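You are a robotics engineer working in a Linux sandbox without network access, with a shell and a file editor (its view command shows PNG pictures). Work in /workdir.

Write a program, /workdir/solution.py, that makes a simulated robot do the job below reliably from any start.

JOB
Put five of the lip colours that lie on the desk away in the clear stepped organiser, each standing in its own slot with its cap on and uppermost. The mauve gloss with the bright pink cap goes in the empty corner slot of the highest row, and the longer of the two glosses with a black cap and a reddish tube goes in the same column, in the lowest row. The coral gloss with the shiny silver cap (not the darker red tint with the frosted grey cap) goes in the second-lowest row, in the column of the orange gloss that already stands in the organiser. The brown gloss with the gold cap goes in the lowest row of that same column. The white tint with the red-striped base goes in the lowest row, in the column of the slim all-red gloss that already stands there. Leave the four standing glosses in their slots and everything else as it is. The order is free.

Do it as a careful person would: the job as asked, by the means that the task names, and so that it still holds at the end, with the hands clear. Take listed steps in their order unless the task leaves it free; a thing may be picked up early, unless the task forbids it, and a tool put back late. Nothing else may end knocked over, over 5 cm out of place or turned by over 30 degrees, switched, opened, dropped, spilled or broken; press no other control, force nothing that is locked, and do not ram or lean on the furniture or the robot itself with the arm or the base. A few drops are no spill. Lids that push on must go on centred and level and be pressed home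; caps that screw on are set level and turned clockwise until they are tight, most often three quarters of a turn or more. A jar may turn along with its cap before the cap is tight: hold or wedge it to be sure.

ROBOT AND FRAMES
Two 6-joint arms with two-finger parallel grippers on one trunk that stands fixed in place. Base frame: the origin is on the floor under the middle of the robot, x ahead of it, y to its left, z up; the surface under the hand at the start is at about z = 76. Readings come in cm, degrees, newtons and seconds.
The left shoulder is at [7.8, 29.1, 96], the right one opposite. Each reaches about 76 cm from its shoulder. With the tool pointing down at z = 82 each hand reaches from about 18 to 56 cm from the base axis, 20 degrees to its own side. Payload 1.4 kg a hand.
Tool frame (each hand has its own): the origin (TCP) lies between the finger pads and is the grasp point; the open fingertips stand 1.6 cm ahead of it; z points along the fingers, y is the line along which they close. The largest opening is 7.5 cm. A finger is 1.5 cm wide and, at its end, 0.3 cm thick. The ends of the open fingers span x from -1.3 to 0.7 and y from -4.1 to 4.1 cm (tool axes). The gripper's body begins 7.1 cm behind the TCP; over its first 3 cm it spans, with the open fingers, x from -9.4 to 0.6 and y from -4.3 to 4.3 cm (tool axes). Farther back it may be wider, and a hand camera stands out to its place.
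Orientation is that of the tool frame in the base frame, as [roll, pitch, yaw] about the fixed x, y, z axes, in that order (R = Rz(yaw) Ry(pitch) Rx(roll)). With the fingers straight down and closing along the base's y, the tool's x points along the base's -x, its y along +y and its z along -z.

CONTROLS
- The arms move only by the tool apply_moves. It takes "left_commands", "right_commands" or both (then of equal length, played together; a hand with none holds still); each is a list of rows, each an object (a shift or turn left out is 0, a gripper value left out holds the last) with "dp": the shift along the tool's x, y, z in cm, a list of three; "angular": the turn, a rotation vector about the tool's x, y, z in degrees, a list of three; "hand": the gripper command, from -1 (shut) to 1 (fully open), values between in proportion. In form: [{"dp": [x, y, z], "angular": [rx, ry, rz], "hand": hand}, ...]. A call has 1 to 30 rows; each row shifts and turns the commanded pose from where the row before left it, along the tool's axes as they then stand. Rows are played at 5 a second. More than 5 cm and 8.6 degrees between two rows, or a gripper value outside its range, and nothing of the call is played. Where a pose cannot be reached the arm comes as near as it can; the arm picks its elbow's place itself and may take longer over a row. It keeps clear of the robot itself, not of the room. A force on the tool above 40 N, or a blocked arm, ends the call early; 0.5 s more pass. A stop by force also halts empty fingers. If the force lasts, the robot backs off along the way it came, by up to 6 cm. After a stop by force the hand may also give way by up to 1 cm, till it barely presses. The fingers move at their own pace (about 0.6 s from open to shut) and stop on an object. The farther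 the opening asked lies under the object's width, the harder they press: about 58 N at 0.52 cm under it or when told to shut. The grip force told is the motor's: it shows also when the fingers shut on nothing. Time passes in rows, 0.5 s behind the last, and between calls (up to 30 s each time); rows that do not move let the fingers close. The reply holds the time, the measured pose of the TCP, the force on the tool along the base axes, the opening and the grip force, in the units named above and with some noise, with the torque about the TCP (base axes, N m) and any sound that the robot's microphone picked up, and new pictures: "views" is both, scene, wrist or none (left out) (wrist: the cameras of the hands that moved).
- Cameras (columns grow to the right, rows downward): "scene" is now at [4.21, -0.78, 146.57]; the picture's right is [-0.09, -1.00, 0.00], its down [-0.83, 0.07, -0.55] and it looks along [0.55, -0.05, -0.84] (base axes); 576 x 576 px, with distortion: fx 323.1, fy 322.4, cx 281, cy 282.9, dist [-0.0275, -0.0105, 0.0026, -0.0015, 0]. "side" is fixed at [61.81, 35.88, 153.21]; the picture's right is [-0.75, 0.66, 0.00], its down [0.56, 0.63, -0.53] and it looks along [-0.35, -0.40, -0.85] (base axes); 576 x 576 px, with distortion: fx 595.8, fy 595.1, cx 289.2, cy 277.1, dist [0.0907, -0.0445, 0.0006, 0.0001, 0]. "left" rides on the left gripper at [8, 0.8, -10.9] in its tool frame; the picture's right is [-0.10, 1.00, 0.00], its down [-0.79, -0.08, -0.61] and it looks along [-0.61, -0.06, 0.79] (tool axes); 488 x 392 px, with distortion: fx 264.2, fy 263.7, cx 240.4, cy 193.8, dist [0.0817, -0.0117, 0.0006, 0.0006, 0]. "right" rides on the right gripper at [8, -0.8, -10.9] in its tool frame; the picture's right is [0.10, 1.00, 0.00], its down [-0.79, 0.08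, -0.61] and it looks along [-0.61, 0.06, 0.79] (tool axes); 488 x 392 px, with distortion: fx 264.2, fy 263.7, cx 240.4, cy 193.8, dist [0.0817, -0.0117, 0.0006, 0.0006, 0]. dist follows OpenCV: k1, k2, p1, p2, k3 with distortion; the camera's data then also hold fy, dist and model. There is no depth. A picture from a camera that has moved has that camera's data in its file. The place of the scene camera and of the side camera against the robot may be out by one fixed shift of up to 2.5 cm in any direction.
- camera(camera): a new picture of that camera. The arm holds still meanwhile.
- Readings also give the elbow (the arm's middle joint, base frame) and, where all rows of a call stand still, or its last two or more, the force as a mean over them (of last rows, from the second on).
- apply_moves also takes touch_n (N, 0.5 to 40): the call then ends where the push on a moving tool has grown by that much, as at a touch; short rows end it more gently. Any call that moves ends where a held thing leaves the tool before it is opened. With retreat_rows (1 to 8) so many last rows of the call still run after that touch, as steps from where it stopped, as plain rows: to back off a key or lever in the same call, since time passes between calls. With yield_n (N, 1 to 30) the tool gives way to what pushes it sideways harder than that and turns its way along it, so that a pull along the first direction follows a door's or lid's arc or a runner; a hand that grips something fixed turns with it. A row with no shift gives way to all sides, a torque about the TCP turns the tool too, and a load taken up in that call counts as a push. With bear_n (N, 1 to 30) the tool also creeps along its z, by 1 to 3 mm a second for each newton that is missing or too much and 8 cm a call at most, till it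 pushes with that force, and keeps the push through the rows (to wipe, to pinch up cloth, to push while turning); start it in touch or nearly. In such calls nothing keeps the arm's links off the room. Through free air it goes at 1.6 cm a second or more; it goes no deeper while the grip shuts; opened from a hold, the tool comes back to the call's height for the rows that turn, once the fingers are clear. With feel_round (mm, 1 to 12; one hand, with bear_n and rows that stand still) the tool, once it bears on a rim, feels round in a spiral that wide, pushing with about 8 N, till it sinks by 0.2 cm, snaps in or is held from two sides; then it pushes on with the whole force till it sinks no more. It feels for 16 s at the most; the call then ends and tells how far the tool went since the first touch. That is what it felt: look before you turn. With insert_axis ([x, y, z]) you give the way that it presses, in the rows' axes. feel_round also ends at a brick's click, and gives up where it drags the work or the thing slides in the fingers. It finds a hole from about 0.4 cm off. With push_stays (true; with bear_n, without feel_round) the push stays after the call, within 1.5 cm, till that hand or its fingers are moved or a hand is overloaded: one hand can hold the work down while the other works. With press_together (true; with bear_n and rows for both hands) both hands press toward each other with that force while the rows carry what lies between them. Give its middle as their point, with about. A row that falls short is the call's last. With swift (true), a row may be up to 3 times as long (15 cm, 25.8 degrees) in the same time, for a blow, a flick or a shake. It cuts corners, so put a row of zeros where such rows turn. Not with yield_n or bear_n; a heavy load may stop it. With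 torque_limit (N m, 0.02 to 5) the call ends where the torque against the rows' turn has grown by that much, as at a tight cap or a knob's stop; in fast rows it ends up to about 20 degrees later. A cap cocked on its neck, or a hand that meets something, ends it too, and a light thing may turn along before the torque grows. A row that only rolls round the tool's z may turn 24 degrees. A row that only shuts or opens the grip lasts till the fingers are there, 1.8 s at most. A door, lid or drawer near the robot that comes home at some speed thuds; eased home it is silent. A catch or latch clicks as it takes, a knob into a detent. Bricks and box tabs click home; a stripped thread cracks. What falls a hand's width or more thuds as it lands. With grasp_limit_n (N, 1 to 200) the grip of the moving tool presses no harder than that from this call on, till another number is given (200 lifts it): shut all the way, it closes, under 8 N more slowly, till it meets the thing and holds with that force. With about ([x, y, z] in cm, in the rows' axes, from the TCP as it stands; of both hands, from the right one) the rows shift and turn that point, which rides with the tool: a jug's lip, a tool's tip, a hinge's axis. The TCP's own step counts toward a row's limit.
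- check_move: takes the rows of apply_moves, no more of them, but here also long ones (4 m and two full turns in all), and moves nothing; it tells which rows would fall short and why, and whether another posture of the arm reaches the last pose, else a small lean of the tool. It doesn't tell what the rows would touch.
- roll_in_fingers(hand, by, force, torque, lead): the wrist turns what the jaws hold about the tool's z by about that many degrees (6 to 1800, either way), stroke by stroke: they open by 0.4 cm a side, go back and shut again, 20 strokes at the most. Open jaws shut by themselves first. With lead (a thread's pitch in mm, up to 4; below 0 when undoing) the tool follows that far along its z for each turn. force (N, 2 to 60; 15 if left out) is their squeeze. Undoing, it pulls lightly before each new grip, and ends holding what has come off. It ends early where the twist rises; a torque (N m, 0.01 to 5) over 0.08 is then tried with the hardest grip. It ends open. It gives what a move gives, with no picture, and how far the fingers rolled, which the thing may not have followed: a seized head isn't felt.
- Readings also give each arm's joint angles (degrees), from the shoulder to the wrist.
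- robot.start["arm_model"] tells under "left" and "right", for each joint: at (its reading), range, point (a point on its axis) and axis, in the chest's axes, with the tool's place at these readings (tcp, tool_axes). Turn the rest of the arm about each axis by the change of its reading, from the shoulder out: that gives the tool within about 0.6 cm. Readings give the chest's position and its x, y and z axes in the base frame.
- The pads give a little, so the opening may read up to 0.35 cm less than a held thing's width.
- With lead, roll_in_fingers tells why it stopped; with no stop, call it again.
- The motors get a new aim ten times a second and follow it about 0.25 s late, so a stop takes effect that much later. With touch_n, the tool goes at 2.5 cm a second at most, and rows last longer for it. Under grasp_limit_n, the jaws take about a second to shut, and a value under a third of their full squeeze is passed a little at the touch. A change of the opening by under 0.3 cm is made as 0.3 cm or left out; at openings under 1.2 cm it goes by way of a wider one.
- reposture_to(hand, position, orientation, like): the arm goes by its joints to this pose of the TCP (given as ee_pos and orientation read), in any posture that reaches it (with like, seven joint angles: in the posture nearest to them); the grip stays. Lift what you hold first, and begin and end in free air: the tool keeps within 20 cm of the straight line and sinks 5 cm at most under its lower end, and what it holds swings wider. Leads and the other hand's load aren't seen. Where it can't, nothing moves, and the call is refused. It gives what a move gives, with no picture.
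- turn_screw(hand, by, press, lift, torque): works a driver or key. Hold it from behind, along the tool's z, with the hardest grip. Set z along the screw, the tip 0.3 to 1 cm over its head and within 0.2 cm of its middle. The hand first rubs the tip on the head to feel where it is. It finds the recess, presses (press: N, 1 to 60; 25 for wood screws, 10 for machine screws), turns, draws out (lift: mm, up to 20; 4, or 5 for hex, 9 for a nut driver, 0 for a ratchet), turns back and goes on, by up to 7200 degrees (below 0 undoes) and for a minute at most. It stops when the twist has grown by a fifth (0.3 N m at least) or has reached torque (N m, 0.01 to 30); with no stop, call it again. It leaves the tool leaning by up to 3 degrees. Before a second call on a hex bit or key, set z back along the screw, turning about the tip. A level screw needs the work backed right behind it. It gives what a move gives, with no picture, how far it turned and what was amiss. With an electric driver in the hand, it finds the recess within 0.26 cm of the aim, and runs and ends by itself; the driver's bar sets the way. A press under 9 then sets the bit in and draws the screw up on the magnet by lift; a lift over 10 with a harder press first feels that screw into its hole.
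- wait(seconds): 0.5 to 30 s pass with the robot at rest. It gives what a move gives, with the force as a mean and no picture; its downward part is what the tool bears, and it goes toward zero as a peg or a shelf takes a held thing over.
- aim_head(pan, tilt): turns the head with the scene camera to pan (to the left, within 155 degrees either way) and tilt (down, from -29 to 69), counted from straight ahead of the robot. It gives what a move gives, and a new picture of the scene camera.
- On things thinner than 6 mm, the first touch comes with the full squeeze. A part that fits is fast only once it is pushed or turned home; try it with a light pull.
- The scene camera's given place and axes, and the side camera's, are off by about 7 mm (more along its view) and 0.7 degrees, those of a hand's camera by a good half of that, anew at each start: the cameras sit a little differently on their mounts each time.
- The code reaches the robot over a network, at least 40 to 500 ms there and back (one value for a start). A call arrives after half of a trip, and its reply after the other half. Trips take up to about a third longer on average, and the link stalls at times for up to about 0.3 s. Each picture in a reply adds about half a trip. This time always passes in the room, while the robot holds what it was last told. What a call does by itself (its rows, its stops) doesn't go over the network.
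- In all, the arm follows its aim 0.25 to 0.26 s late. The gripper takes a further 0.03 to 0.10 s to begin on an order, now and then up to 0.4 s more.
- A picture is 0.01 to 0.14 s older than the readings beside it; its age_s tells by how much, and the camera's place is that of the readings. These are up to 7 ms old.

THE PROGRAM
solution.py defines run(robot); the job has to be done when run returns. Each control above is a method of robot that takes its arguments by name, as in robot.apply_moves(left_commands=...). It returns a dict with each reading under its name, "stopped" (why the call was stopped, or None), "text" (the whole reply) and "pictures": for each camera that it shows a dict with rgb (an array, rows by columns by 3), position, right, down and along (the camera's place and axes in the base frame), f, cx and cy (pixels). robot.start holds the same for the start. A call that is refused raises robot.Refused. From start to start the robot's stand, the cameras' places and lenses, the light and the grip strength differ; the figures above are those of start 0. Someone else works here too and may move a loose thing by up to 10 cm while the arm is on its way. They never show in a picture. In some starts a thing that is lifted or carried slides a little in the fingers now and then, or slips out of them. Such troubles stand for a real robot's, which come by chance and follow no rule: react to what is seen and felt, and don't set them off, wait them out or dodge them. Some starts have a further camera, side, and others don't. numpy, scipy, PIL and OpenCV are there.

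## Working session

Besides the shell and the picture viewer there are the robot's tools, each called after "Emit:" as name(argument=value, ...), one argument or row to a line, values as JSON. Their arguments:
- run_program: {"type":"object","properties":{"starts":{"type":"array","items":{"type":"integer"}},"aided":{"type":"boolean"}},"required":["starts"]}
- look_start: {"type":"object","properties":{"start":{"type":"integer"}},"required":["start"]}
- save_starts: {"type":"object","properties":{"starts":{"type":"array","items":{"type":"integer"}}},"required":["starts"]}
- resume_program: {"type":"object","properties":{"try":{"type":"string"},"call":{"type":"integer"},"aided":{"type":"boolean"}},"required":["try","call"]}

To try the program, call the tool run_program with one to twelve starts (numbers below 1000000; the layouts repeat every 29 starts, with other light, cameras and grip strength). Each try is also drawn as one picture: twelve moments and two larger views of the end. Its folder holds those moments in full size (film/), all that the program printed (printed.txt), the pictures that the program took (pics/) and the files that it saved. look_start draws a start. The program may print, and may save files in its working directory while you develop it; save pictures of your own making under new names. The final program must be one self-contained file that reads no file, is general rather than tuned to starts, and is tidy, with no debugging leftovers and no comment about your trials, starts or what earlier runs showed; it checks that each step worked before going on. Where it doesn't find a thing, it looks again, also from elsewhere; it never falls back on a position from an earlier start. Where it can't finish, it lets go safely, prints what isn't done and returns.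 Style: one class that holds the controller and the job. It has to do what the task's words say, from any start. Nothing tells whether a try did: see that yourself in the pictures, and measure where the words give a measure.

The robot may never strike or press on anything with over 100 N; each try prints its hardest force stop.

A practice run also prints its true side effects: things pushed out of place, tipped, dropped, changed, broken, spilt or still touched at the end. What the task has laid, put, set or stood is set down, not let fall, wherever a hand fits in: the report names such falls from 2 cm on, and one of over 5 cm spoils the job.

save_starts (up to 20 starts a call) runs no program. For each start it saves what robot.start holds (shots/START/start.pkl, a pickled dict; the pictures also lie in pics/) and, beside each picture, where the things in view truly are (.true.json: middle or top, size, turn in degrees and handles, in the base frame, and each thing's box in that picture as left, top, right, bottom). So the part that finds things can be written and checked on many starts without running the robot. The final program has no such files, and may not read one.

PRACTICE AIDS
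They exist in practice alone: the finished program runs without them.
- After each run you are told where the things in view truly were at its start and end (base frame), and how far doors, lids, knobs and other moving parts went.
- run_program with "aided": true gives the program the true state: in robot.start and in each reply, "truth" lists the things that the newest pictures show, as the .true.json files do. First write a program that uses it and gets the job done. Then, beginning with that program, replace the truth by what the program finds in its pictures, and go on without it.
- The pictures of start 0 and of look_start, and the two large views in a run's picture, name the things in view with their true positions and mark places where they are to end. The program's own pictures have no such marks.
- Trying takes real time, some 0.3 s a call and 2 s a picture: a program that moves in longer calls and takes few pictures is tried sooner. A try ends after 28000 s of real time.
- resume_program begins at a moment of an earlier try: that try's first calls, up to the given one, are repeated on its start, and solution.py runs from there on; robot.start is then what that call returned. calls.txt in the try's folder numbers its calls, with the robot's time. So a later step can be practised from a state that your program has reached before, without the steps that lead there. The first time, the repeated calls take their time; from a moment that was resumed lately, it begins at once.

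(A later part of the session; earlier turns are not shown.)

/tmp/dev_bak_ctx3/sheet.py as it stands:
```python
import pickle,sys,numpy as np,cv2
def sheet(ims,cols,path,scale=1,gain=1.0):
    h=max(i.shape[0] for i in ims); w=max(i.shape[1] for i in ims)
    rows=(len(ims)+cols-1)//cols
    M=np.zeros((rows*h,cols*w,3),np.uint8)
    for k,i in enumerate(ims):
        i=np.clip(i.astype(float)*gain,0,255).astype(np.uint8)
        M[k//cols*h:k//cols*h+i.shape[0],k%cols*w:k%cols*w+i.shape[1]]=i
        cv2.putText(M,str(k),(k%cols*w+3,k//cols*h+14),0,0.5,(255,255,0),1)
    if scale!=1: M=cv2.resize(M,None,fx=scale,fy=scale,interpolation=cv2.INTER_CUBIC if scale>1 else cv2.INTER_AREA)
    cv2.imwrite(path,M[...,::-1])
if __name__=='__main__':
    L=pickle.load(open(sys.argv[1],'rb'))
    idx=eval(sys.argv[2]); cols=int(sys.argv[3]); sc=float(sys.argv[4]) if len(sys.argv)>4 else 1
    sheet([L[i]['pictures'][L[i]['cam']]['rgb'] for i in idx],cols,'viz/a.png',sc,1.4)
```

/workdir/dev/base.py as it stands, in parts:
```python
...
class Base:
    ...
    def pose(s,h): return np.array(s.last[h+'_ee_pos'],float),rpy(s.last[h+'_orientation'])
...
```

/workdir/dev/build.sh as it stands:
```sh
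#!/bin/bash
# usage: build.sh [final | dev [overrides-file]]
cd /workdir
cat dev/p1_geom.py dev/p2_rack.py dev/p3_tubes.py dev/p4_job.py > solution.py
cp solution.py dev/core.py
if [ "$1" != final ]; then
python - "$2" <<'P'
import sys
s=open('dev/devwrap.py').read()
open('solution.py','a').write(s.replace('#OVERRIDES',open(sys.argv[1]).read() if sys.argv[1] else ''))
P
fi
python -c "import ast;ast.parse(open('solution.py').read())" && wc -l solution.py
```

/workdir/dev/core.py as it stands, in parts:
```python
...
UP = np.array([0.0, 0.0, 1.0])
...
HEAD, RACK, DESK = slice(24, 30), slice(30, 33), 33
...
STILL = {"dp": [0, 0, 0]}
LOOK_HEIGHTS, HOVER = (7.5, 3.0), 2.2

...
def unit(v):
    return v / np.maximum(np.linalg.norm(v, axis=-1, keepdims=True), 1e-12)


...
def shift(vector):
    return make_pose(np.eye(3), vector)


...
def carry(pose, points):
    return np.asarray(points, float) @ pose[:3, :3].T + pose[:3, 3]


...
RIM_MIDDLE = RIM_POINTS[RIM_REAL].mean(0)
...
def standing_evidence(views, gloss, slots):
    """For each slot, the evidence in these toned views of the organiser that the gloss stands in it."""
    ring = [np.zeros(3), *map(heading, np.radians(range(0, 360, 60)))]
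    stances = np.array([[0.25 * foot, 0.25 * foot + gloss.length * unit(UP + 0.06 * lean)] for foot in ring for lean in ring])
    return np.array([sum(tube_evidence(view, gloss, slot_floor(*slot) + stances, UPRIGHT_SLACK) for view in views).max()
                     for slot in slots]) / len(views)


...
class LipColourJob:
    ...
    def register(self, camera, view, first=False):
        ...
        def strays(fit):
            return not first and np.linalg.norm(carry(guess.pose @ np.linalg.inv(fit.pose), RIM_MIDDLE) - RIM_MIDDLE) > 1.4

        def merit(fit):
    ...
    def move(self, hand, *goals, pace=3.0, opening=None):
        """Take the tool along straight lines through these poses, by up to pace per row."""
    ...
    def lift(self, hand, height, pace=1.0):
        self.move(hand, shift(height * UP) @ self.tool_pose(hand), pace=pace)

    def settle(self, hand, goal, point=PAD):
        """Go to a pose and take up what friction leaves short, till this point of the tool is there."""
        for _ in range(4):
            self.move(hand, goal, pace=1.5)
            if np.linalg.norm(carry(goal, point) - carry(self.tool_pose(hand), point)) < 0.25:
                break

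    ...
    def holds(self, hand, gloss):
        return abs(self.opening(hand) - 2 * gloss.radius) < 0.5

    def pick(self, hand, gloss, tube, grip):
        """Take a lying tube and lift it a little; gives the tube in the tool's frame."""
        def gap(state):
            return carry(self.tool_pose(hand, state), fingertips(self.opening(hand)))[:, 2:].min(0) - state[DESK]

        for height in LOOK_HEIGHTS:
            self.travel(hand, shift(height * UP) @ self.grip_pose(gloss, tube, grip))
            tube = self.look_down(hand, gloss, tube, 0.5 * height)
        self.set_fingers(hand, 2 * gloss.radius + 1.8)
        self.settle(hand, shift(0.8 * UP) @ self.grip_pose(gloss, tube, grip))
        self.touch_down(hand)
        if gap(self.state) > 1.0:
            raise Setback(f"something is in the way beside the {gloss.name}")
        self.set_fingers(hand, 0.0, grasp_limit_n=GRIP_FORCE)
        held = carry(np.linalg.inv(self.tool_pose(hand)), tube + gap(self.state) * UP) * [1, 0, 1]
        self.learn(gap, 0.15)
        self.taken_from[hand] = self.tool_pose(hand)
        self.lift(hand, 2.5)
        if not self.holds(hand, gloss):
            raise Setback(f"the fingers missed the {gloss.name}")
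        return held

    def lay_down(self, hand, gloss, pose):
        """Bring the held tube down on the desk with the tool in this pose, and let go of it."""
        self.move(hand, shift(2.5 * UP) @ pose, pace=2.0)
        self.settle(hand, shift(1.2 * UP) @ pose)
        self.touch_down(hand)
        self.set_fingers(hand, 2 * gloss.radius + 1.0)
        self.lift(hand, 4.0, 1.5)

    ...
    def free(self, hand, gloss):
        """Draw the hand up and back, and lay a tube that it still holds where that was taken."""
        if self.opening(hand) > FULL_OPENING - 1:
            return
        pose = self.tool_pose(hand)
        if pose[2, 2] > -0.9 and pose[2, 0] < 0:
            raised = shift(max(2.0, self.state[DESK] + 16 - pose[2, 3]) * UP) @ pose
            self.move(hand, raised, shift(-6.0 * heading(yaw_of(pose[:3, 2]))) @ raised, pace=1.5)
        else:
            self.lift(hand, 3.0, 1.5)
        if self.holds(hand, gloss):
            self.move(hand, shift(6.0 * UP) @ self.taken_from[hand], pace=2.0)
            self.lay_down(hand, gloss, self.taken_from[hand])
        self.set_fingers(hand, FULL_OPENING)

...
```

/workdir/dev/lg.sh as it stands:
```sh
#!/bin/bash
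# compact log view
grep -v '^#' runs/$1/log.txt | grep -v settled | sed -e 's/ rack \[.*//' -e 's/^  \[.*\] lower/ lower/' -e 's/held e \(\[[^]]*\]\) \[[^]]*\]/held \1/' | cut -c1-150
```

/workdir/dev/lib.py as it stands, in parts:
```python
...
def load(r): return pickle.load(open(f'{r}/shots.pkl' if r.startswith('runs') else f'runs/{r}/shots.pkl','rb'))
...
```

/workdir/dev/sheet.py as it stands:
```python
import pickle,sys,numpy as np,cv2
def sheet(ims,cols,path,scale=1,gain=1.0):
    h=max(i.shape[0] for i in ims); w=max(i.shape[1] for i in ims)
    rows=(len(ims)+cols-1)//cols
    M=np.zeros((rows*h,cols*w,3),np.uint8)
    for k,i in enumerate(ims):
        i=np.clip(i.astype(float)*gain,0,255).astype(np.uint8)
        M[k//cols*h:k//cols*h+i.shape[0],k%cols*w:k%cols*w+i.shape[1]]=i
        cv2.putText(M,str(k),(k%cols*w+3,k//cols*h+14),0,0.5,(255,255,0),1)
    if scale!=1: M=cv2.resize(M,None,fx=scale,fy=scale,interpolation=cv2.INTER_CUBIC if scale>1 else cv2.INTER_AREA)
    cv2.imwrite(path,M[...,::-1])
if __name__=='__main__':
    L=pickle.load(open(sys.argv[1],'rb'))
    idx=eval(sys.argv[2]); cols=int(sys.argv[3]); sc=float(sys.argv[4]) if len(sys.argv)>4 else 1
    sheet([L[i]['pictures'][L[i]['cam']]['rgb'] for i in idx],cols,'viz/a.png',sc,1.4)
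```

```bash
cd /workdir; awk '/===== coral/,/===== brown/' runs/012_start3/log.txt | sed -e 's/ rack \[.*//' | cut -c1-200 | head -60; cat dev/lib.py; python - <<'E'
exec(open('dev/lib.py').read())
import pickle
for r in ('012_start0','012_start3'):
    D=pickle.load(open(f'runs/{r}/shots.pkl','rb'))
    for i,s in enumerate(D['shots']):
        T={t['name']:t for t in s['truth'] or []}
        if 'gold-cap lip gloss' in T: print(r,i,s['call'],s['cam'],T['gold-cap lip gloss']['centre'])
E
```

```text
===== coral gloss with the silver cap
#188 t329 l n8  [51.97, 12.43, 92.41] F [4.5, -0.7, -0.1] o 2.6 0.1  
#189 t331 l n2  [52.06, 12.51, 92.45] F [3.8, -1.1, -1.0] o 7.49 0.0  
#190 t335 l n15  [22.3, 39.29, 97.57] F [-1.1, -2.3, -2.0] o 7.49 0.0  
#191 t339 r n19  [21.98, -39.91, 98.85] F [1.0, 1.4, -2.2] o 7.5 0.1  
  pic35 spot scene e 0.39 [42.4  -7.16 76.77] yaw -1 err [-0.6   0.94 -0.6   0.73]
#193 t344 r n16  [42.46, -8.67, 86.2] F [-0.3, -0.5, 1.4] o 7.5 0.0  
  pic36 spot right e 0.63 [43.25 -7.63 76.77] yaw 1 err [0.25 0.25 0.25 0.49]
#196 t348 r n3  [43.21, -8.5, 81.02] F [-1.9, -0.4, 1.5] o 7.5 0.0  
  pic37 spot right e 0.66 [43.34 -7.64 76.77] yaw 1 err [0.35 0.26 0.34 0.46]
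#199 t352 r n2  [43.14, -8.5, 80.88] F [0.4, 0.4, 0.8] o 3.35 0.0  
#200 t353 r n3  [43.26, -8.46, 78.66] F [-0.8, -0.3, 1.4] o 3.35 0.0  
  settled [0.01 0.12 0.09] [-0.05 -0.19 -0.21]
#201 t357 r n14 {'bear_n': 2} [43.2, -8.45, 77.84] F [1.7, 1.2, 5.7] o 3.35 0.0  
#202 t359 r n6 {'bear_n': 2} [43.19, -8.45, 77.83] F [1.2, 1.1, 5.9] o 3.35 0.0  
  touch: tips at [76.1  76.1  76.1  76.11] desk 76.02
#203 t360 r n2 {'grasp_limit_n': 45} [43.25, -8.68, 77.83] F [-3.3, -1.5, 4.4] o 1.41 49.9  
#204 t362 r n4  [42.52, -9.06, 78.19] F [1.0, 1.1, -2.3] o 1.41 50.1  
#205 t366 r n14  [30.57, -27.24, 80.66] F [2.5, 0.9, -2.3] o 1.41 49.9  
#206 t367 r n2  [30.47, -27.34, 79.8] F [-0.2, 1.2, 1.2] o 1.41 49.6  
#207 t368 r n2  [30.13, -27.33, 79.2] F [-0.3, 0.5, 1.9] o 1.41 49.8  
  settled [-0.11  0.07 -0.08] [-0.1   0.37  0.07]
#208 t372 r n14 {'bear_n': 2} [30.12, -27.36, 77.57] F [0.1, -0.2, 3.7] o 1.41 49.6  
#209 t374 r n6 {'bear_n': 2} [30.12, -27.34, 77.56] F [-0.8, 1.4, 6.4] o 1.41 49.7  
  touch: tips at [75.61 75.61 75.6  75.61] desk 76.03
#210 t375 r n2  [30.44, -27.16, 77.59] F [-1.1, -0.2, 4.7] o 2.51 0.1  
#211 t377 r n4  [29.72, -27.12, 80.91] F [3.1, 0.6, -2.5] o 2.52 0.0  
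#212 t381 l n19  [60.02, 3.83, 93.3] F [-9.1, 3.5, -1.9] o 7.49 0.0  
  pic38 reg left  True [0.43 0.86] d [-0.29 -0.01 -0.12] [0.12 0.52 0.42]
#215 t386 r n7  [32.02, -29.62, 86.44] F [-3.7, 0.5, 0.5] o 7.48 0.1  
  pic39 spot right e 0.66 [ 30.03 -26.52  76.76] yaw -49 err [-0.39  0.72  0.07  1.1 ]
#218 t390 r n3  [32.14, -29.18, 81.63] F [-0.8, 0.1, 1.6] o 7.48 0.1  
  pic40 spot right e 0.67 [ 30.01 -26.42  76.76] yaw -49 err [-0.46  0.79  0.1   1.25]
#221 t393 r n2  [32.06, -29.07, 81.49] F [0.0, 0.5, 1.2] o 3.32 0.0  
#222 t395 r n3  [32.15, -28.78, 79.4] F [-1.2, -0.7, 1.8] o 3.32 0.1  
#223 t396 r n2  [32.15, -28.8, 79.12] F [0.0, -0.1, 1.1] o 3.32 0.0  
  settled [ 0.14  0.03 -0.01] [-0.23  0.01  0.05]
#224 t400 r n14 {'bear_n': 2} [32.03, -28.66, 78.69] F [-1.8, -1.2, 6.1] o 3.3 0.1  
#225 t402 r n6 {'bear_n': 2} [32.03, -28.66, 78.69] F [-0.5, -0.5, 5.4] o 3.3 0.1  
  touch: tips at [77.03 77.03 76.39 76.39] desk 76.01
#226 t403 r n2 {'grasp_limit_n': 45} [31.85, -28.76, 78.67] F [-0.4, -0.1, 5.3] o 1.41 50.4  
#227 t405 r n4  [31.77, -28.74, 79.75] F [1.5, -1.2, -2.6] o 1.41 50.1  
#228 t411 r n29  [62.95, -7.68, 91.54] F [-1.2, -1.1, -0.8] o 1.41 50.0  
  pic41 reg right  True [0.47 0.86] d [ 0.19 -0.18 -0.29] [-0.08 -0.16 -0.26]
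#231 t416 r n6  [68.55, -5.45, 89.64] F [5.9, 2.4, 1.5] o 1.41 49.9  
  pic42 reg left  True [0.45 0.88] d [ 0.06  0.01 -0.01] [ 0.06 -0.06 -0.03]
  pic43 reg right  True [0.4  0.86] d [0.06 0.27 0.45] [ 0.29  0.04 -0.02]
  held e [0.34 0.42] [ 5.31 -0.04  4.78 -2.91  0.03 -0.92] moved [-0.2  -0.04 -0.1 ] turn 0.5 miss [-0.04 -0.24  5.9 ] lean [0.38 0.64] err [0.07 0.11 0.09]
  [-0.06 -0.17  5.63]  [-0.03 -0.16  5.04]  [-0.01 -0.11  5.03]  [ 0.09 -0.04  4.93]  [-0.02 -0.01  4.45]  [-0.08 -0.02  3.99] lower True #241
  pic44 reg left  True [0.43 0.85] d [-0.    0.01 -0.01] [ 0.03 -0.01  0.04]
  pic45 reg right  True [0.48 0.84] d [ 0.07 -0.03 -0.07] [-0.23 -0.05 -0.07]
  held e [0.36 0.42] [ 5.25 -0.06  4.79 -2.96  0.02 -0.91] moved [-0.06 -0.02  0.01] turn -0.0 miss [ 0.02 -0.04  4.01] lean [-0.57  0.62] err [0.02 0.1  0.11]
  [ 0.03 -0.02  3.59]  [0.07 0.03 3.1 ]  [-0.02  0.09  2.5 ]  [-0.06  0.09  2.3 ]  [-0.07  0.08  1.87]  [0.02 0.09 1.59]  [0.06 0.09 1.42] lower True #252
  [0.05 0.   0.96]  [-0.1   0.03  0.48]  [ 0.   -0.01  0.15]  [0.08 0.04 0.15]  [0.16 0.07 0.14]  [0.21 0.06 0.1 ] lower False #258
#259 t451 r n2  [68.29, -5.25, 82.65] F [-8.4, -3.9, 1.9] o 2.52 0.1  
#260 t454 r n13  [61.02, -8.24, 87.48] F [8.7, 4.4, -0.7] o 2.52 0.1  
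  pic46 reg left  True [0.4  0.81] d [ 0.05 -0.01 -0.  ] [0.02 0.05 0.02]
  in slot 0.45
===== brown gloss with the gold cap
import sys,pickle,time,glob,json
sys.path.insert(0,'dev')
exec(''.join(open(f'dev/{p}.py').read() for p in ('p1_geom','p2_rack','p3_tubes','p4_job')))
from sheet import sheet
np.set_printoptions(precision=2,suppress=True,linewidth=250)
NAMES = {PINK: 'pink-cap lip gloss', LONG_RED: 'long red black-cap lip gloss', CORAL: 'silver-cap lip gloss', BROWN: 'gold-cap lip gloss', WHITE: 'red-striped lip tint'}
BY={v:k for k,v in NAMES.items()}
BODY = {PINK: 9.2, LONG_RED: 6.8, CORAL: 6.4, BROWN: 5.2, WHITE: 3.7}
def rpy(a):
    r,p,y=np.radians(a); return rot([0,0,y])@rot([0,p,0])@rot([r,0,0])
def readpose(r,h): return make_pose(rpy(r[h+'_orientation']),r[h+'_ee_pos'])
def load(r): return pickle.load(open(f'{r}/shots.pkl' if r.startswith('runs') else f'runs/{r}/shots.pkl','rb'))
def true_tube(g,truth):
    T={t['name']:t for t in truth or []}; b,c=T.get(NAMES[g]),T.get(NAMES[g]+' cap')
    if not b: return None
    a=unit(np.array(c['centre'])-b['centre']) if c else None
    if b['tilt']==90 and (a is None or abs(b['yaw']+90)<1): a=heading(np.radians(b['yaw']+90))
    if a is None: return None
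    return np.array(b['centre'])+np.outer([-BODY[g]/2,g.length-BODY[g]/2],a)
def vw(s): return view_of(s['pic'])._replace(pose=s['pose'])
DATA=sorted(glob.glob('runs/009_*')+glob.glob('runs/010_*'))
012_start0 0 3 left [32.6, -16.0, 76.8]
012_start0 1 6 right [32.6, -16.0, 76.8]
012_start0 2 7 scene [32.6, -16.0, 76.8]
012_start0 3 10 left [32.6, -16.0, 76.8]
012_start0 4 13 left [32.6, -16.0, 76.8]
012_start0 5 16 left [32.6, -16.0, 76.8]
012_start0 6 20 right [32.6, -16.0, 76.8]
012_start0 7 24 right [32.6, -16.0, 76.8]
012_start0 8 28 right [32.6, -16.0, 76.8]
012_start0 9 30 scene [32.6, -16.0, 76.8]
012_start0 10 33 left [32.6, -16.0, 76.8]
012_start0 11 36 left [32.6, -16.0, 76.8]
012_start0 12 53 right [32.6, -16.0, 76.8]
012_start0 13 56 left [32.6, -16.0, 76.8]
012_start0 14 59 left [32.6, -16.0, 76.8]
012_start0 15 68 left [32.6, -16.0, 76.8]
012_start0 16 71 right [32.6, -16.0, 76.8]
012_start0 17 73 left [32.6, -16.0, 76.8]
012_start0 18 80 right [32.6, -16.0, 76.8]
012_start0 19 82 left [32.6, -16.0, 76.8]
012_start0 20 97 right [32.6, -16.0, 76.8]
012_start0 21 102 scene [32.6, -16.0, 76.8]
012_start0 22 105 left [32.6, -16.0, 76.8]
012_start0 23 108 left [32.6, -16.0, 76.8]
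012_start0 24 125 right [32.6, -16.0, 76.8]
012_start0 25 128 left [32.6, -16.0, 76.8]
012_start0 26 131 left [32.6, -16.0, 76.8]
012_start0 27 140 left [32.6, -16.0, 76.8]
012_start0 28 143 right [32.6, -16.0, 76.8]
012_start0 29 145 left [32.6, -16.0, 76.8]
012_start0 30 152 right [32.6, -16.0, 76.8]
012_start0 31 154 left [32.6, -16.0, 76.8]
012_start0 32 168 right [32.6, -16.0, 76.8]
012_start0 33 173 scene [32.6, -16.0, 76.8]
012_start0 34 176 right [32.6, -16.0, 76.8]
012_start0 35 179 right [32.6, -16.0, 76.8]
012_start0 36 195 left [32.6, -17.8, 76.8]
012_start0 37 198 right [32.6, -17.8, 76.8]
012_start0 38 201 right [32.6, -17.8, 76.8]
012_start0 39 210 right [32.6, -17.8, 76.8]
012_start0 40 213 left [32.6, -17.8, 76.8]
012_start0 41 215 right [32.6, -17.8, 76.8]
012_start0 42 222 left [32.6, -17.8, 76.8]
012_start0 43 224 right [32.6, -17.8, 76.8]
012_start0 44 239 left [32.6, -17.8, 76.8]
012_start0 45 244 scene [32.6, -17.8, 76.8]
012_start0 46 247 right [32.6, -17.8, 76.8]
012_start0 47 250 right [32.6, -17.8, 76.8]
012_start0 48 266 left [29.1, -25.9, 76.8]
012_start0 49 269 right [29.1, -25.9, 76.8]
012_start0 50 272 right [29.1, -25.9, 76.8]
012_start0 51 281 right [50.4, -7.4, 86.5]
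012_start0 52 284 left [56.0, -4.7, 83.9]
012_start0 53 286 right [56.0, -4.7, 83.9]
012_start0 54 291 left [55.9, -4.7, 82.8]
012_start0 55 293 right [55.9, -4.7, 82.8]
012_start0 56 307 left [55.8, -4.8, 78.9]
012_start0 57 312 scene [55.8, -4.8, 78.9]
012_start0 58 315 right [55.8, -4.8, 78.9]
012_start0 59 318 right [55.8, -4.8, 78.9]
012_start0 60 335 left [55.8, -4.8, 78.9]
012_start0 61 338 right [55.8, -4.8, 78.9]
012_start0 62 341 right [55.8, -4.8, 78.9]
012_start0 63 352 right [55.8, -4.8, 78.9]
012_start0 64 355 left [55.8, -4.8, 78.9]
012_start0 65 357 right [55.8, -4.8, 78.9]
012_start0 66 363 left [55.8, -4.8, 78.9]
012_start0 67 365 right [55.8, -4.8, 78.9]
012_start0 68 379 left [55.8, -4.8, 78.9]
012_start3 0 4 left [42.6, -16.0, 76.8]
012_start3 1 7 right [42.6, -16.0, 76.8]
012_start3 2 8 scene [42.6, -16.0, 76.8]
012_start3 3 11 left [42.6, -16.0, 76.8]
012_start3 4 14 left [42.6, -16.0, 76.8]
012_start3 5 17 left [42.6, -16.0, 76.8]
012_start3 6 23 right [42.6, -16.0, 76.8]
012_start3 7 27 right [42.6, -16.0, 76.8]
012_start3 8 30 right [42.6, -16.0, 76.8]
012_start3 9 32 scene [42.6, -16.0, 76.8]
012_start3 10 35 left [42.6, -16.0, 76.8]
012_start3 11 39 left [42.6, -16.0, 76.8]
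012_start3 12 59 right [42.6, -16.0, 76.8]
012_start3 13 62 left [42.6, -16.0, 76.8]
012_start3 14 65 left [42.6, -16.0, 76.8]
012_start3 15 74 left [42.6, -16.0, 76.8]
012_start3 16 77 right [42.6, -16.0, 76.8]
012_start3 17 79 left [42.6, -16.0, 76.8]
012_start3 18 85 right [42.6, -16.0, 76.8]
012_start3 19 88 left [42.6, -16.0, 76.8]
012_start3 20 97 right [42.6, -16.0, 76.8]
012_start3 21 99 left [42.6, -16.0, 76.8]
012_start3 22 115 right [42.6, -16.0, 76.8]
012_start3 23 120 scene [42.6, -16.0, 76.8]
012_start3 24 123 left [42.6, -16.0, 76.8]
012_start3 25 126 left [42.6, -16.0, 76.8]
012_start3 26 144 right [42.6, -16.0, 76.8]
012_start3 27 147 left [42.6, -16.0, 76.8]
012_start3 28 150 left [42.6, -16.0, 76.8]
012_start3 29 159 left [42.6, -16.0, 76.8]
012_start3 30 162 right [42.6, -16.0, 76.8]
012_start3 31 164 left [42.6, -16.0, 76.8]
012_start3 32 171 right [42.6, -16.0, 76.8]
012_start3 33 173 left [42.6, -16.0, 76.8]
012_start3 34 187 right [42.6, -16.0, 76.8]
012_start3 35 192 scene [42.6, -16.0, 76.8]
012_start3 36 195 right [42.6, -16.0, 76.8]
012_start3 37 198 right [42.6, -16.0, 76.8]
012_start3 38 214 left [42.2, -19.3, 76.8]
012_start3 39 217 right [42.2, -19.3, 76.8]
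012_start3 40 220 right [42.2, -19.3, 76.8]
012_start3 41 230 right [42.2, -19.3, 76.8]
012_start3 42 233 left [42.2, -19.3, 76.8]
012_start3 43 235 right [42.2, -19.3, 76.8]
012_start3 44 243 left [42.2, -19.3, 76.8]
012_start3 45 245 right [42.2, -19.3, 76.8]
012_start3 46 262 left [42.2, -19.3, 76.8]
012_start3 47 267 scene [42.2, -19.3, 76.8]
012_start3 48 270 right [42.2, -19.3, 76.8]
012_start3 49 273 right [42.2, -19.3, 76.8]
012_start3 50 290 left [28.4, -26.4, 76.8]
012_start3 51 293 right [28.4, -26.4, 76.8]
012_start3 52 296 right [28.4, -26.4, 76.8]
012_start3 53 305 right [60.3, -7.4, 86.6]
012_start3 54 308 left [66.4, -4.7, 84.6]
012_start3 55 310 right [66.4, -4.6, 84.6]
012_start3 56 317 left [65.9, -4.7, 82.9]
012_start3 57 319 right [65.9, -4.7, 82.9]
012_start3 58 333 left [65.7, -4.8, 78.9]
012_start3 59 338 scene [65.7, -4.8, 78.9]
012_start3 60 342 right [65.7, -4.8, 78.9]
012_start3 61 346 right [65.7, -4.8, 78.9]
012_start3 62 364 left [65.7, -4.8, 78.9]
012_start3 63 367 right [65.7, -4.8, 78.9]
012_start3 64 370 right [65.7, -4.8, 78.9]
012_start3 65 379 right [65.7, -4.8, 78.9]
012_start3 66 382 left [65.7, -4.8, 78.9]
012_start3 67 385 right [65.7, -4.8, 78.9]
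012_start3 68 393 left [65.7, -4.8, 78.9]
012_start3 69 396 right [65.7, -4.8, 78.9]
012_start3 70 409 left [65.7, -4.8, 78.9]
```

```bash
cd /workdir; awk '/===== long/,/===== coral/' runs/012_start0/log.txt | sed -e 's/ rack \[.*//' | cut -c1-200 | sed -n 6,26p; awk '/===== brown/,/===== white/' runs/012_start0/log.txt | sed -e 's/ rack \[.*//' | cut -c1-200 | sed -n 10,26p; tail -5 runs/012_start0/calls.txt
```

```text
  pic21 spot scene e 0.51 [32.95  7.83 76.86] yaw 1 err [-0.05 -0.23 -0.05 -0.11]
#103 t177 l n14  [32.92, 7.72, 85.69] F [-1.4, 1.7, 0.9] o 7.49 0.0  
  pic22 spot left e 0.58 [32.59  8.19 76.86] yaw 0 err [-0.41  0.15 -0.41  0.23]
#106 t180 l n3  [33.01, 7.61, 80.85] F [0.2, 0.2, 1.8] o 7.49 0.0  
  pic23 spot left e 0.58 [32.52  8.16 76.86] yaw -0 err [-0.48  0.2  -0.48  0.12]
#109 t184 l n2  [32.95, 7.79, 80.62] F [-0.3, 0.5, 0.9] o 3.39 0.1  
#110 t186 l n3  [32.81, 7.76, 78.84] F [0.8, -0.2, 1.5] o 3.39 0.1  
#111 t187 l n2  [32.65, 7.82, 78.57] F [-0.1, 0.0, 1.4] o 3.39 0.1  
  settled [-0.02  0.02 -0.04] [0.2  0.08 0.11]
#112 t190 l n14 {'bear_n': 2} [32.63, 7.78, 77.74] F [-1.2, 1.4, 4.0] o 3.39 0.2  
#113 t192 l n6 {'bear_n': 2} [32.64, 7.81, 77.73] F [0.4, 0.6, 6.1] o 3.39 0.1  
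  touch: tips at [75.99 75.98 75.99 75.98] desk 76.06
#114 t194 l n2 {'grasp_limit_n': 45} [32.66, 7.76, 77.73] F [1.0, -0.9, 5.4] o 1.54 37.7  
#115 t195 l n4  [32.12, 8.22, 78.52] F [0.6, -0.9, -1.7] o 1.54 37.9  
#116 t199 l n14  [30.6, 26.6, 80.57] F [3.4, -0.8, -1.3] o 1.38 45.5  
#117 t200 l n3  [30.59, 26.73, 79.28] F [0.2, -0.7, 1.2] o 1.38 45.0  
#118 t201 l n2  [30.36, 26.81, 78.89] F [-0.7, -0.9, 1.0] o 1.38 45.5  
  settled [-0.06  0.01 -0.08] [ 0.02  0.56 -0.52]
#119 t205 l n14 {'bear_n': 2} [30.58, 26.8, 78.53] F [-1.2, -0.4, 6.2] o 1.38 45.3  
#120 t207 l n6 {'bear_n': 2} [30.57, 26.77, 78.53] F [-1.2, -0.5, 6.8] o 1.38 44.1  
  touch: tips at [76.82 76.81 76.81 76.8 ] desk 76.05
  pic47 spot right e 0.65 [ 33.5  -17.94  76.83] yaw -2 err [-0.39  0.   -0.4  -0.28]
#251 t418 r n2  [33.81, -17.75, 80.75] F [-0.4, -0.3, 0.8] o 3.46 0.1  
#252 t420 r n3  [33.71, -17.57, 78.62] F [-0.6, 0.1, 0.9] o 3.46 0.0  
  settled [ 0.06 -0.03  0.11] [ 0.14 -0.09 -0.28]
#253 t423 r n14 {'bear_n': 2} [33.71, -17.52, 77.58] F [-0.8, -1.9, 6.1] o 3.46 0.1  
#254 t425 r n6 {'bear_n': 2} [33.71, -17.52, 77.58] F [-0.9, -1.3, 5.9] o 3.46 0.4  
  touch: tips at [75.88 75.88 75.89 75.88] desk 76.01
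#255 t427 r n2 {'grasp_limit_n': 45} [33.72, -17.55, 77.55] F [-2.7, -1.9, 5.9] o 1.57 41.2  
#256 t428 r n4  [33.08, -17.87, 78.66] F [0.2, -0.2, -3.3] o 1.57 41.6  
#257 t432 r n14  [30.61, -26.4, 80.28] F [3.4, -0.5, -1.0] o 1.57 41.7  
#258 t433 r n3  [30.77, -26.75, 79.26] F [-0.7, 0.9, 1.1] o 1.57 41.8  
#259 t434 r n2  [30.41, -26.72, 78.85] F [0.6, -0.6, 1.7] o 1.57 41.2  
  settled [0.02 0.02 0.02] [-0.28 -0.1   0.13]
#260 t438 r n14 {'bear_n': 2} [30.31, -26.72, 77.98] F [-0.4, 0.7, 5.3] o 1.57 42.1  
#261 t440 r n6 {'bear_n': 2} [30.31, -26.71, 77.98] F [-1.0, 0.0, 6.5] o 1.57 41.5  
  touch: tips at [76.33 76.33 76.33 76.33] desk 75.99
#262 t441 r n2  [30.3, -26.73, 77.69] F [0.0, 0.1, 3.1] o 2.66 0.0  
377 626.5 s apply_moves
378 627.7 s wait
379 627.9 s camera
380 632.3 s apply_moves
381 636.4 s apply_moves
```

```bash
cd /workdir; python - <<'E'
import re
p='dev/p4_job.py'; s=open(p).read()
s=s.replace('''        """Take a lying tube and lift it a little; gives the tube in the tool's frame."""''','''        """Take a lying tube and lift it clear of the things on the desk; gives the tube in the tool's frame."""''')
s=s.replace('''        self.lift(hand, 2.5)
        if not self.holds''','''        self.lift(hand, CARRY_HEIGHT)
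        if not self.holds''')
s=s.replace('''        self.move(hand, shift(2.5 * UP) @ pose, pace=2.0)
        self.settle(hand, shift(1.2 * UP) @ pose)''','''        self.move(hand, shift(CARRY_HEIGHT * UP) @ pose, shift(2.5 * UP) @ pose, pace=2.0)
        self.settle(hand, shift(1.2 * UP) @ pose)''')
s=s.replace('''            self.lift(hand, 3.0, 1.5)
        if self.holds(hand, gloss):
            self.move(hand, shift(6.0 * UP) @ self.taken_from[hand], pace=2.0)
''','''            self.lift(hand, max(1.0, self.state[DESK] + CARRY_HEIGHT + 2 - pose[2, 3]), 1.5)
        if self.holds(hand, gloss):
''')
s=s.replace('''            return not first and np.linalg.norm(carry(guess.pose @ np.linalg.inv(fit.pose), RIM_MIDDLE) - RIM_MIDDLE) > 1.4
''','''            middle = carry(guess.pose @ np.linalg.inv(fit.pose), RIM_MIDDLE)
            return not first and np.linalg.norm(middle - RIM_MIDDLE) > 1.4
''')
open(p,'w').write(s)
p='dev/p1_geom.py'; s=open(p).read()
s=s.replace("LOOK_HEIGHTS, HOVER = (7.5, 3.0), 2.2","LOOK_HEIGHTS, CARRY_HEIGHT, HOVER = (7.5, 3.0), 6.0, 2.2")
open(p,'w').write(s)
p='dev/p3_tubes.py'; s=open(p).read()
s=s.replace('''    stances = np.array([[0.25 * foot, 0.25 * foot + gloss.length * unit(UP + 0.06 * lean)] for foot in ring for lean in ring])
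''','''    stances = np.array([[0.25 * foot, 0.25 * foot + gloss.length * unit(UP + 0.06 * lean)]
                        for foot, lean in itertools.product(ring, ring)])
''')
open(p,'w').write(s)
E
dev/build.sh dev; awk 'length>120' dev/core.py
```

```text
1361 solution.py
```

Emit:
run_program(
  starts=[5,6,8,9,12,13],
  aided=true,
)

```text
start 5: the program ran to its end; ended at 675 s after 376 calls; force stops 0; side effects: none; picture: runs/013_start5/film.png
truly, at the start (base frame, cm): pink-cap lip gloss middle [32.6, 16.0, 76.7], turned -90.0 degrees; back row first slot top [63.6, 7.6, 78.7], turned -91.0 degrees; silver-cap lip gloss middle [31.2, -8.0, 76.8], turned -90.0 degrees; second row sixth slot top [58.3, -4.8, 77.1], turned -91.0 degrees; long red black-cap lip gloss middle [31.4, 8.0, 76.8], turned -90.0 degrees; front row first slot top [56.1, 7.7, 76.3], turned -91.0 degrees; red-striped lip tint middle [31.8, 0.0, 76.9], turned -90.0 degrees; front row fourth slot top [55.9, 0.2, 76.3], turned -91.0 degrees; gold-cap lip gloss middle [32.6, -16.0, 76.8], turned -90.0 degrees; front row sixth slot top [55.8, -4.8, 76.3], turned -91.0 degrees; gold-cap lip gloss cap middle [34.8, -16.0, 76.8], turned -90.0 degrees; long red black-cap lip gloss cap middle [33.9, 8.0, 76.8], turned -90.0 degrees; pink-cap lip gloss cap middle [35.5, 16.0, 76.7], turned -90.0 degrees; silver-cap lip gloss cap middle [33.9, -8.0, 76.8], turned -90.0 degrees; red-striped lip tint cap middle [34.7, 0.0, 76.9], turned -90.0 degrees; black lipstick middle [46.8, 8.5, 77.0], turned -166.0 degrees
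truly, at the end (base frame, cm): pink-cap lip gloss middle [64.0, 7.4, 83.3], turned -106.0 degrees; back row first slot top [63.6, 7.5, 78.7], turned -91.0 degrees; silver-cap lip gloss middle [58.5, -4.6, 80.3], turned -72.0 degrees; second row sixth slot top [58.3, -4.8, 77.1], turned -91.0 degrees; long red black-cap lip gloss middle [56.2, 7.7, 79.7], turned -137.0 degrees; front row first slot top [56.1, 7.7, 76.3], turned -91.0 degrees; red-striped lip tint middle [56.0, 0.3, 78.1], turned -28.0 degrees; front row fourth slot top [55.9, 0.2, 76.3], turned -91.0 degrees; gold-cap lip gloss middle [55.7, -4.8, 78.9], turned -73.0 degrees; front row sixth slot top [55.8, -4.8, 76.3], turned -91.0 degrees; teal hair claw middle [51.8, -45.9, 78.7], turned -86.0 degrees; maroon hair claw middle [53.1, -34.1, 78.8], turned -98.0 degrees; teal hair claw jaw middle [53.8, -45.7, 78.0], turned to -0.0 degrees (shut 0.0, open 50.0); maroon hair claw jaw middle [55.1, -34.4, 78.1], turned to -0.0 degrees (shut 0.0, open 50.0); clear box lid middle [59.4, -40.2, 83.8], turned -96.0 degrees; cream hair claw middle [57.9, -43.0, 78.8], turned -102.0 degrees
truly, parts that move: teal hair claw jaw turns from 0 (shut) to 50 (open) degrees: -0 at the start, -0 to -0 on the way, -0 at the end; maroon hair claw jaw turns from 0 (shut) to 50 (open) degrees: -0 at the start, -0 to -0 on the way, -0 at the end
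All five lip colours stand in their slots.

start 6: the program ran to its end; ended at 812 s after 518 calls; force stops 0; side effects: none; picture: runs/013_start6/film.png
truly, at the start (base frame, cm): pink-cap lip gloss middle [37.6, 11.0, 76.7], turned -90.0 degrees; back row first slot top [68.6, 2.5, 78.7], turned -91.0 degrees; silver-cap lip gloss middle [36.2, -13.0, 76.8], turned -90.0 degrees; second row sixth slot top [63.3, -9.9, 77.1], turned -91.0 degrees; long red black-cap lip gloss middle [36.4, 3.0, 76.8], turned -90.0 degrees; front row first slot top [61.1, 2.7, 76.3], turned -91.0 degrees; red-striped lip tint middle [36.8, -5.0, 76.9], turned -90.0 degrees; front row fourth slot top [60.9, -4.8, 76.3], turned -91.0 degrees; gold-cap lip gloss middle [37.6, -21.0, 76.8], turned -90.0 degrees; front row sixth slot top [60.8, -9.8, 76.3], turned -91.0 degrees; silver-cap lip gloss cap middle [38.9, -13.0, 76.8], turned -90.0 degrees; gold-cap lip gloss cap middle [39.8, -21.0, 76.8], turned -90.0 degrees; long red black-cap lip gloss cap middle [38.9, 3.0, 76.8], turned -90.0 degrees; pink-cap lip gloss cap middle [40.5, 11.0, 76.7], turned -90.0 degrees; red-striped lip tint cap middle [39.7, -5.0, 76.9], turned -90.0 degrees; purple lip cream middle [53.1, -12.3, 76.8], turned -13.0 degrees
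truly, at the end (base frame, cm): pink-cap lip gloss middle [68.7, 2.6, 83.3], turned 165.0 degrees; back row first slot top [68.6, 2.5, 78.7], turned -91.0 degrees; silver-cap lip gloss middle [63.6, -9.7, 80.3], turned -54.0 degrees; second row sixth slot top [63.3, -9.9, 77.1], turned -91.0 degrees; long red black-cap lip gloss middle [61.0, 2.7, 79.7], turned -142.0 degrees; front row first slot top [61.1, 2.7, 76.3], turned -91.0 degrees; red-striped lip tint middle [61.1, -4.7, 78.1], turned 1.0 degrees; front row fourth slot top [60.9, -4.8, 76.3], turned -91.0 degrees; gold-cap lip gloss middle [60.7, -9.8, 78.9], turned -71.0 degrees; front row sixth slot top [60.8, -9.8, 76.3], turned -91.0 degrees; maroon hair claw middle [58.1, -39.1, 78.8], turned -98.0 degrees; teal hair claw middle [56.8, -50.9, 78.7], turned -86.0 degrees; maroon hair claw jaw middle [60.1, -39.4, 78.1], turned to -0.0 degrees (shut 0.0, open 50.0); teal hair claw jaw middle [58.8, -50.7, 78.0], turned to -0.0 degrees (shut 0.0, open 50.0); clear box lid middle [64.4, -45.2, 83.8], turned -96.0 degrees
truly, parts that move: maroon hair claw jaw turns from 0 (shut) to 50 (open) degrees: -0 at the start, -0 to -0 on the way, -0 at the end; teal hair claw jaw turns from 0 (shut) to 50 (open) degrees: -0 at the start, -0 to -0 on the way, -0 at the end
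Setback: the mauve gloss with the pink cap has slid too far in the fingers.
Setback: the mauve gloss with the pink cap has slid too far in the fingers.
All five lip colours stand in their slots.

start 8: the program ran to its end; ended at 680 s after 393 calls; force stops 0; side effects: none; picture: runs/013_start8/film.png
truly, at the start (base frame, cm): pink-cap lip gloss middle [42.6, 16.0, 76.7], turned -90.0 degrees; back row first slot top [73.6, 7.6, 78.7], turned -91.0 degrees; silver-cap lip gloss middle [41.2, -8.0, 76.8], turned -90.0 degrees; second row sixth slot top [68.3, -4.8, 77.1], turned -91.0 degrees; long red black-cap lip gloss middle [41.4, 8.0, 76.8], turned -90.0 degrees; front row first slot top [66.1, 7.7, 76.3], turned -91.0 degrees; red-striped lip tint middle [41.8, 0.0, 76.9], turned -90.0 degrees; front row fourth slot top [65.9, 0.2, 76.3], turned -91.0 degrees; gold-cap lip gloss middle [42.6, -16.0, 76.8], turned -90.0 degrees; front row sixth slot top [65.8, -4.8, 76.3], turned -91.0 degrees; silver-cap lip gloss cap middle [43.9, -8.0, 76.8], turned -90.0 degrees; gold-cap lip gloss cap middle [44.8, -16.0, 76.8], turned -90.0 degrees; red-striped lip tint cap middle [44.7, 0.0, 76.9], turned -90.0 degrees; long red black-cap lip gloss cap middle [43.9, 8.0, 76.8], turned -90.0 degrees; purple lip cream middle [58.1, -7.3, 76.8], turned -13.0 degrees; purple lip cream cap middle [58.6, -5.2, 76.8], turned -13.0 degrees
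truly, at the end (base frame, cm): pink-cap lip gloss middle [73.7, 7.3, 83.3], turned 150.0 degrees; back row first slot top [73.6, 7.6, 78.7], turned -91.0 degrees; silver-cap lip gloss middle [68.4, -4.7, 80.3], turned -37.0 degrees; second row sixth slot top [68.3, -4.8, 77.1], turned -91.0 degrees; long red black-cap lip gloss middle [66.0, 7.7, 79.7], turned 156.0 degrees; front row first slot top [66.1, 7.7, 76.3], turned -91.0 degrees; red-striped lip tint middle [66.1, 0.3, 78.1], turned -28.0 degrees; front row fourth slot top [65.9, 0.2, 76.3], turned -91.0 degrees; gold-cap lip gloss middle [65.7, -4.7, 78.9], turned -69.0 degrees; front row sixth slot top [65.8, -4.8, 76.3], turned -91.0 degrees; teal hair claw middle [61.8, -45.9, 78.7], turned -86.0 degrees
truly, parts that move: maroon hair claw jaw turns from 0 (shut) to 50 (open) degrees: -0 at the start, -0 to -0 on the way, -0 at the end
All five lip colours stand in their slots.

start 9: the program ran to its end; ended at 739 s after 435 calls; force stops 0; side effects: none; picture: runs/013_start9/film.png
truly, at the start (base frame, cm): pink-cap lip gloss middle [37.6, 16.0, 76.7], turned -90.0 degrees; back row first slot top [68.6, 7.5, 78.7], turned -91.0 degrees; silver-cap lip gloss middle [36.2, -8.0, 76.8], turned -90.0 degrees; second row sixth slot top [63.3, -4.9, 77.1], turned -91.0 degrees; long red black-cap lip gloss middle [36.4, 8.0, 76.8], turned -90.0 degrees; front row first slot top [61.1, 7.7, 76.3], turned -91.0 degrees; red-striped lip tint middle [36.8, 0.0, 76.9], turned -90.0 degrees; front row fourth slot top [60.9, 0.2, 76.3], turned -91.0 degrees; gold-cap lip gloss middle [37.6, -16.0, 76.8], turned -90.0 degrees; front row sixth slot top [60.8, -4.8, 76.3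], turned -91.0 degrees; silver-cap lip gloss cap middle [38.9, -8.0, 76.8], turned -90.0 degrees; gold-cap lip gloss cap middle [39.8, -16.0, 76.8], turned -90.0 degrees; red-striped lip tint cap middle [39.7, 0.0, 76.9], turned -90.0 degrees; long red black-cap lip gloss cap middle [38.9, 8.0, 76.8], turned -90.0 degrees; pink-cap lip gloss cap middle [40.5, 16.0, 76.7], turned -90.0 degrees; purple lip cream middle [53.1, -7.3, 76.8], turned -13.0 degrees
truly, at the end (base frame, cm): pink-cap lip gloss middle [68.7, 7.5, 83.3], turned -100.0 degrees; back row first slot top [68.6, 7.5, 78.7], turned -91.0 degrees; silver-cap lip gloss middle [63.6, -4.7, 80.3], turned 5.0 degrees; second row sixth slot top [63.3, -4.8, 77.1], turned -91.0 degrees; long red black-cap lip gloss middle [61.1, 7.7, 79.7], turned -103.0 degrees; front row first slot top [61.1, 7.7, 76.3], turned -91.0 degrees; red-striped lip tint middle [61.2, 0.4, 78.1], turned -57.0 degrees; front row fourth slot top [61.0, 0.2, 76.3], turned -91.0 degrees; gold-cap lip gloss middle [60.8, -4.7, 78.9], turned 25.0 degrees; front row sixth slot top [60.8, -4.8, 76.3], turned -91.0 degrees; teal hair claw middle [56.8, -45.9, 78.7], turned -86.0 degrees; maroon hair claw middle [58.1, -34.1, 78.8], turned -98.0 degrees; teal hair claw jaw middle [58.8, -45.7, 78.0], turned to -0.0 degrees (shut 0.0, open 50.0); maroon hair claw jaw middle [60.1, -34.4, 78.1], turned to -0.0 degrees (shut 0.0, open 50.0); crusted cream lip oil cap middle [60.9, 23.5, 76.8], turned 81.0 degrees
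truly, parts that move: teal hair claw jaw turns from 0 (shut) to 50 (open) degrees: -0 at the start, -0 to -0 on the way, -0 at the end; maroon hair claw jaw turns from 0 (shut) to 50 (open) degrees: -0 at the start, -0 to -0 on the way, -0 at the end
Setback: the right arm stopped in row 5 (right hand): the held thing left the tool; the commanded pose is now the measured one.
Setback: the right arm stopped in row 4 (right hand): the held thing left the tool; the commanded pose is now the measured one.
All five lip colours stand in their slots.

start 12: the program ran to its end; ended at 590 s after 373 calls; force stops 0; side effects: none; picture: runs/013_start12/film.png
truly, at the start (base frame, cm): pink-cap lip gloss middle [37.6, 21.0, 76.7], turned -90.0 degrees; back row first slot top [68.6, 12.6, 78.7], turned -91.0 degrees; silver-cap lip gloss middle [36.2, -3.0, 76.8], turned -90.0 degrees; second row sixth slot top [63.3, 0.2, 77.1], turned -91.0 degrees; long red black-cap lip gloss middle [36.4, 13.0, 76.8], turned -90.0 degrees; front row first slot top [61.1, 12.7, 76.3], turned -91.0 degrees; red-striped lip tint middle [36.8, 5.0, 76.9], turned -90.0 degrees; front row fourth slot top [60.9, 5.2, 76.3], turned -91.0 degrees; gold-cap lip gloss middle [37.6, -11.0, 76.8], turned -90.0 degrees; front row sixth slot top [60.8, 0.2, 76.3], turned -91.0 degrees; silver-cap lip gloss cap middle [38.9, -3.0, 76.8], turned -90.0 degrees; gold-cap lip gloss cap middle [39.8, -11.0, 76.8], turned -90.0 degrees; long red black-cap lip gloss cap middle [38.9, 13.0, 76.8], turned -90.0 degrees; red-striped lip tint cap middle [39.7, 5.0, 76.9], turned -90.0 degrees; pink-cap lip gloss cap middle [40.5, 21.0, 76.7], turned -90.0 degrees; black lipstick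 middle [51.8, 13.5, 77.0], turned -166.0 degrees
truly, at the end (base frame, cm): pink-cap lip gloss middle [68.9, 12.4, 83.3], turned -125.0 degrees; back row first slot top [68.6, 12.6, 78.7], turned -91.0 degrees; silver-cap lip gloss middle [63.5, 0.3, 80.3], turned -65.0 degrees; second row sixth slot top [63.3, 0.2, 77.1], turned -91.0 degrees; long red black-cap lip gloss middle [61.1, 12.7, 79.7], turned 128.0 degrees; front row first slot top [61.1, 12.7, 76.3], turned -91.0 degrees; red-striped lip tint middle [60.9, 5.2, 78.1], turned -112.0 degrees; front row fourth slot top [60.9, 5.2, 76.3], turned -91.0 degrees; gold-cap lip gloss middle [60.8, 0.2, 78.9], turned -35.0 degrees; front row sixth slot top [60.8, 0.2, 76.3], turned -91.0 degrees; teal hair claw middle [56.8, -40.9, 78.7], turned -86.0 degrees; teal hair claw jaw middle [58.8, -40.7, 78.0], turned to -0.0 degrees (shut 0.0, open 50.0); maroon hair claw middle [58.1, -29.1, 78.8], turned -98.0 degrees; crusted cream lip oil cap middle [60.9, 28.5, 76.8], turned 81.0 degrees; black lipstick middle [51.8, 13.5, 77.0], turned -166.0 degrees; maroon hair claw jaw middle [60.1, -29.4, 78.1], turned to -0.0 degrees (shut 0.0, open 50.0)
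truly, parts that move: teal hair claw jaw turns from 0 (shut) to 50 (open) degrees: -0 at the start, -0 to -0 on the way, -0 at the end; maroon hair claw jaw turns from 0 (shut) to 50 (open) degrees: -0 at the start, -0 to -0 on the way, -0 at the end
All five lip colours stand in their slots.

start 13: the program ran to its end; ended at 826 s after 443 calls; force stops 0; side effects: none; picture: runs/013_start13/film.png
truly, at the start (base frame, cm): pink-cap lip gloss middle [42.6, 16.0, 76.7], turned -90.0 degrees; back row first slot top [73.6, 7.5, 78.7], turned -91.0 degrees; silver-cap lip gloss middle [41.2, -8.0, 76.8], turned -90.0 degrees; second row sixth slot top [68.3, -4.9, 77.1], turned -91.0 degrees; long red black-cap lip gloss middle [41.4, 8.0, 76.8], turned -90.0 degrees; front row first slot top [66.1, 7.7, 76.3], turned -91.0 degrees; red-striped lip tint middle [41.8, 0.0, 76.9], turned -90.0 degrees; front row fourth slot top [65.9, 0.2, 76.3], turned -91.0 degrees; gold-cap lip gloss middle [42.6, -16.0, 76.8], turned -90.0 degrees; front row sixth slot top [65.8, -4.8, 76.3], turned -91.0 degrees; silver-cap lip gloss cap middle [43.9, -8.0, 76.8], turned -90.0 degrees; gold-cap lip gloss cap middle [44.8, -16.0, 76.8], turned -90.0 degrees; red-striped lip tint cap middle [44.7, 0.0, 76.9], turned -90.0 degrees; long red black-cap lip gloss cap middle [43.9, 8.0, 76.8], turned -90.0 degrees; pink-cap lip gloss cap middle [45.5, 16.0, 76.7], turned -90.0 degrees; purple lip cream middle [58.1, -7.3, 76.8], turned -13.0 degrees
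truly, at the end (base frame, cm): pink-cap lip gloss middle [73.6, 7.5, 83.3], turned -99.0 degrees; back row first slot top [73.6, 7.5, 78.7], turned -91.0 degrees; silver-cap lip gloss middle [68.5, -4.8, 80.3], turned 7.0 degrees; second row sixth slot top [68.3, -4.9, 77.1], turned -91.0 degrees; long red black-cap lip gloss middle [66.1, 7.7, 79.7], turned -126.0 degrees; front row first slot top [66.1, 7.7, 76.3], turned -91.0 degrees; red-striped lip tint middle [66.0, 0.2, 78.1], turned -46.0 degrees; front row fourth slot top [65.9, 0.2, 76.3], turned -91.0 degrees; gold-cap lip gloss middle [65.7, -4.8, 78.9], turned -69.0 degrees; front row sixth slot top [65.8, -4.8, 76.3], turned -91.0 degrees; teal hair claw middle [61.8, -45.9, 78.7], turned -86.0 degrees
truly, parts that move: maroon hair claw jaw turns from 0 (shut) to 50 (open) degrees: -0 at the start, -0 to -0 on the way, -0 at the end
Setback: the coral gloss with the silver cap has slid too far in the fingers.
Setback: the right arm stopped in row 3 (right hand): the held thing left the tool; the commanded pose is now the measured one.
All five lip colours stand in their slots.
```

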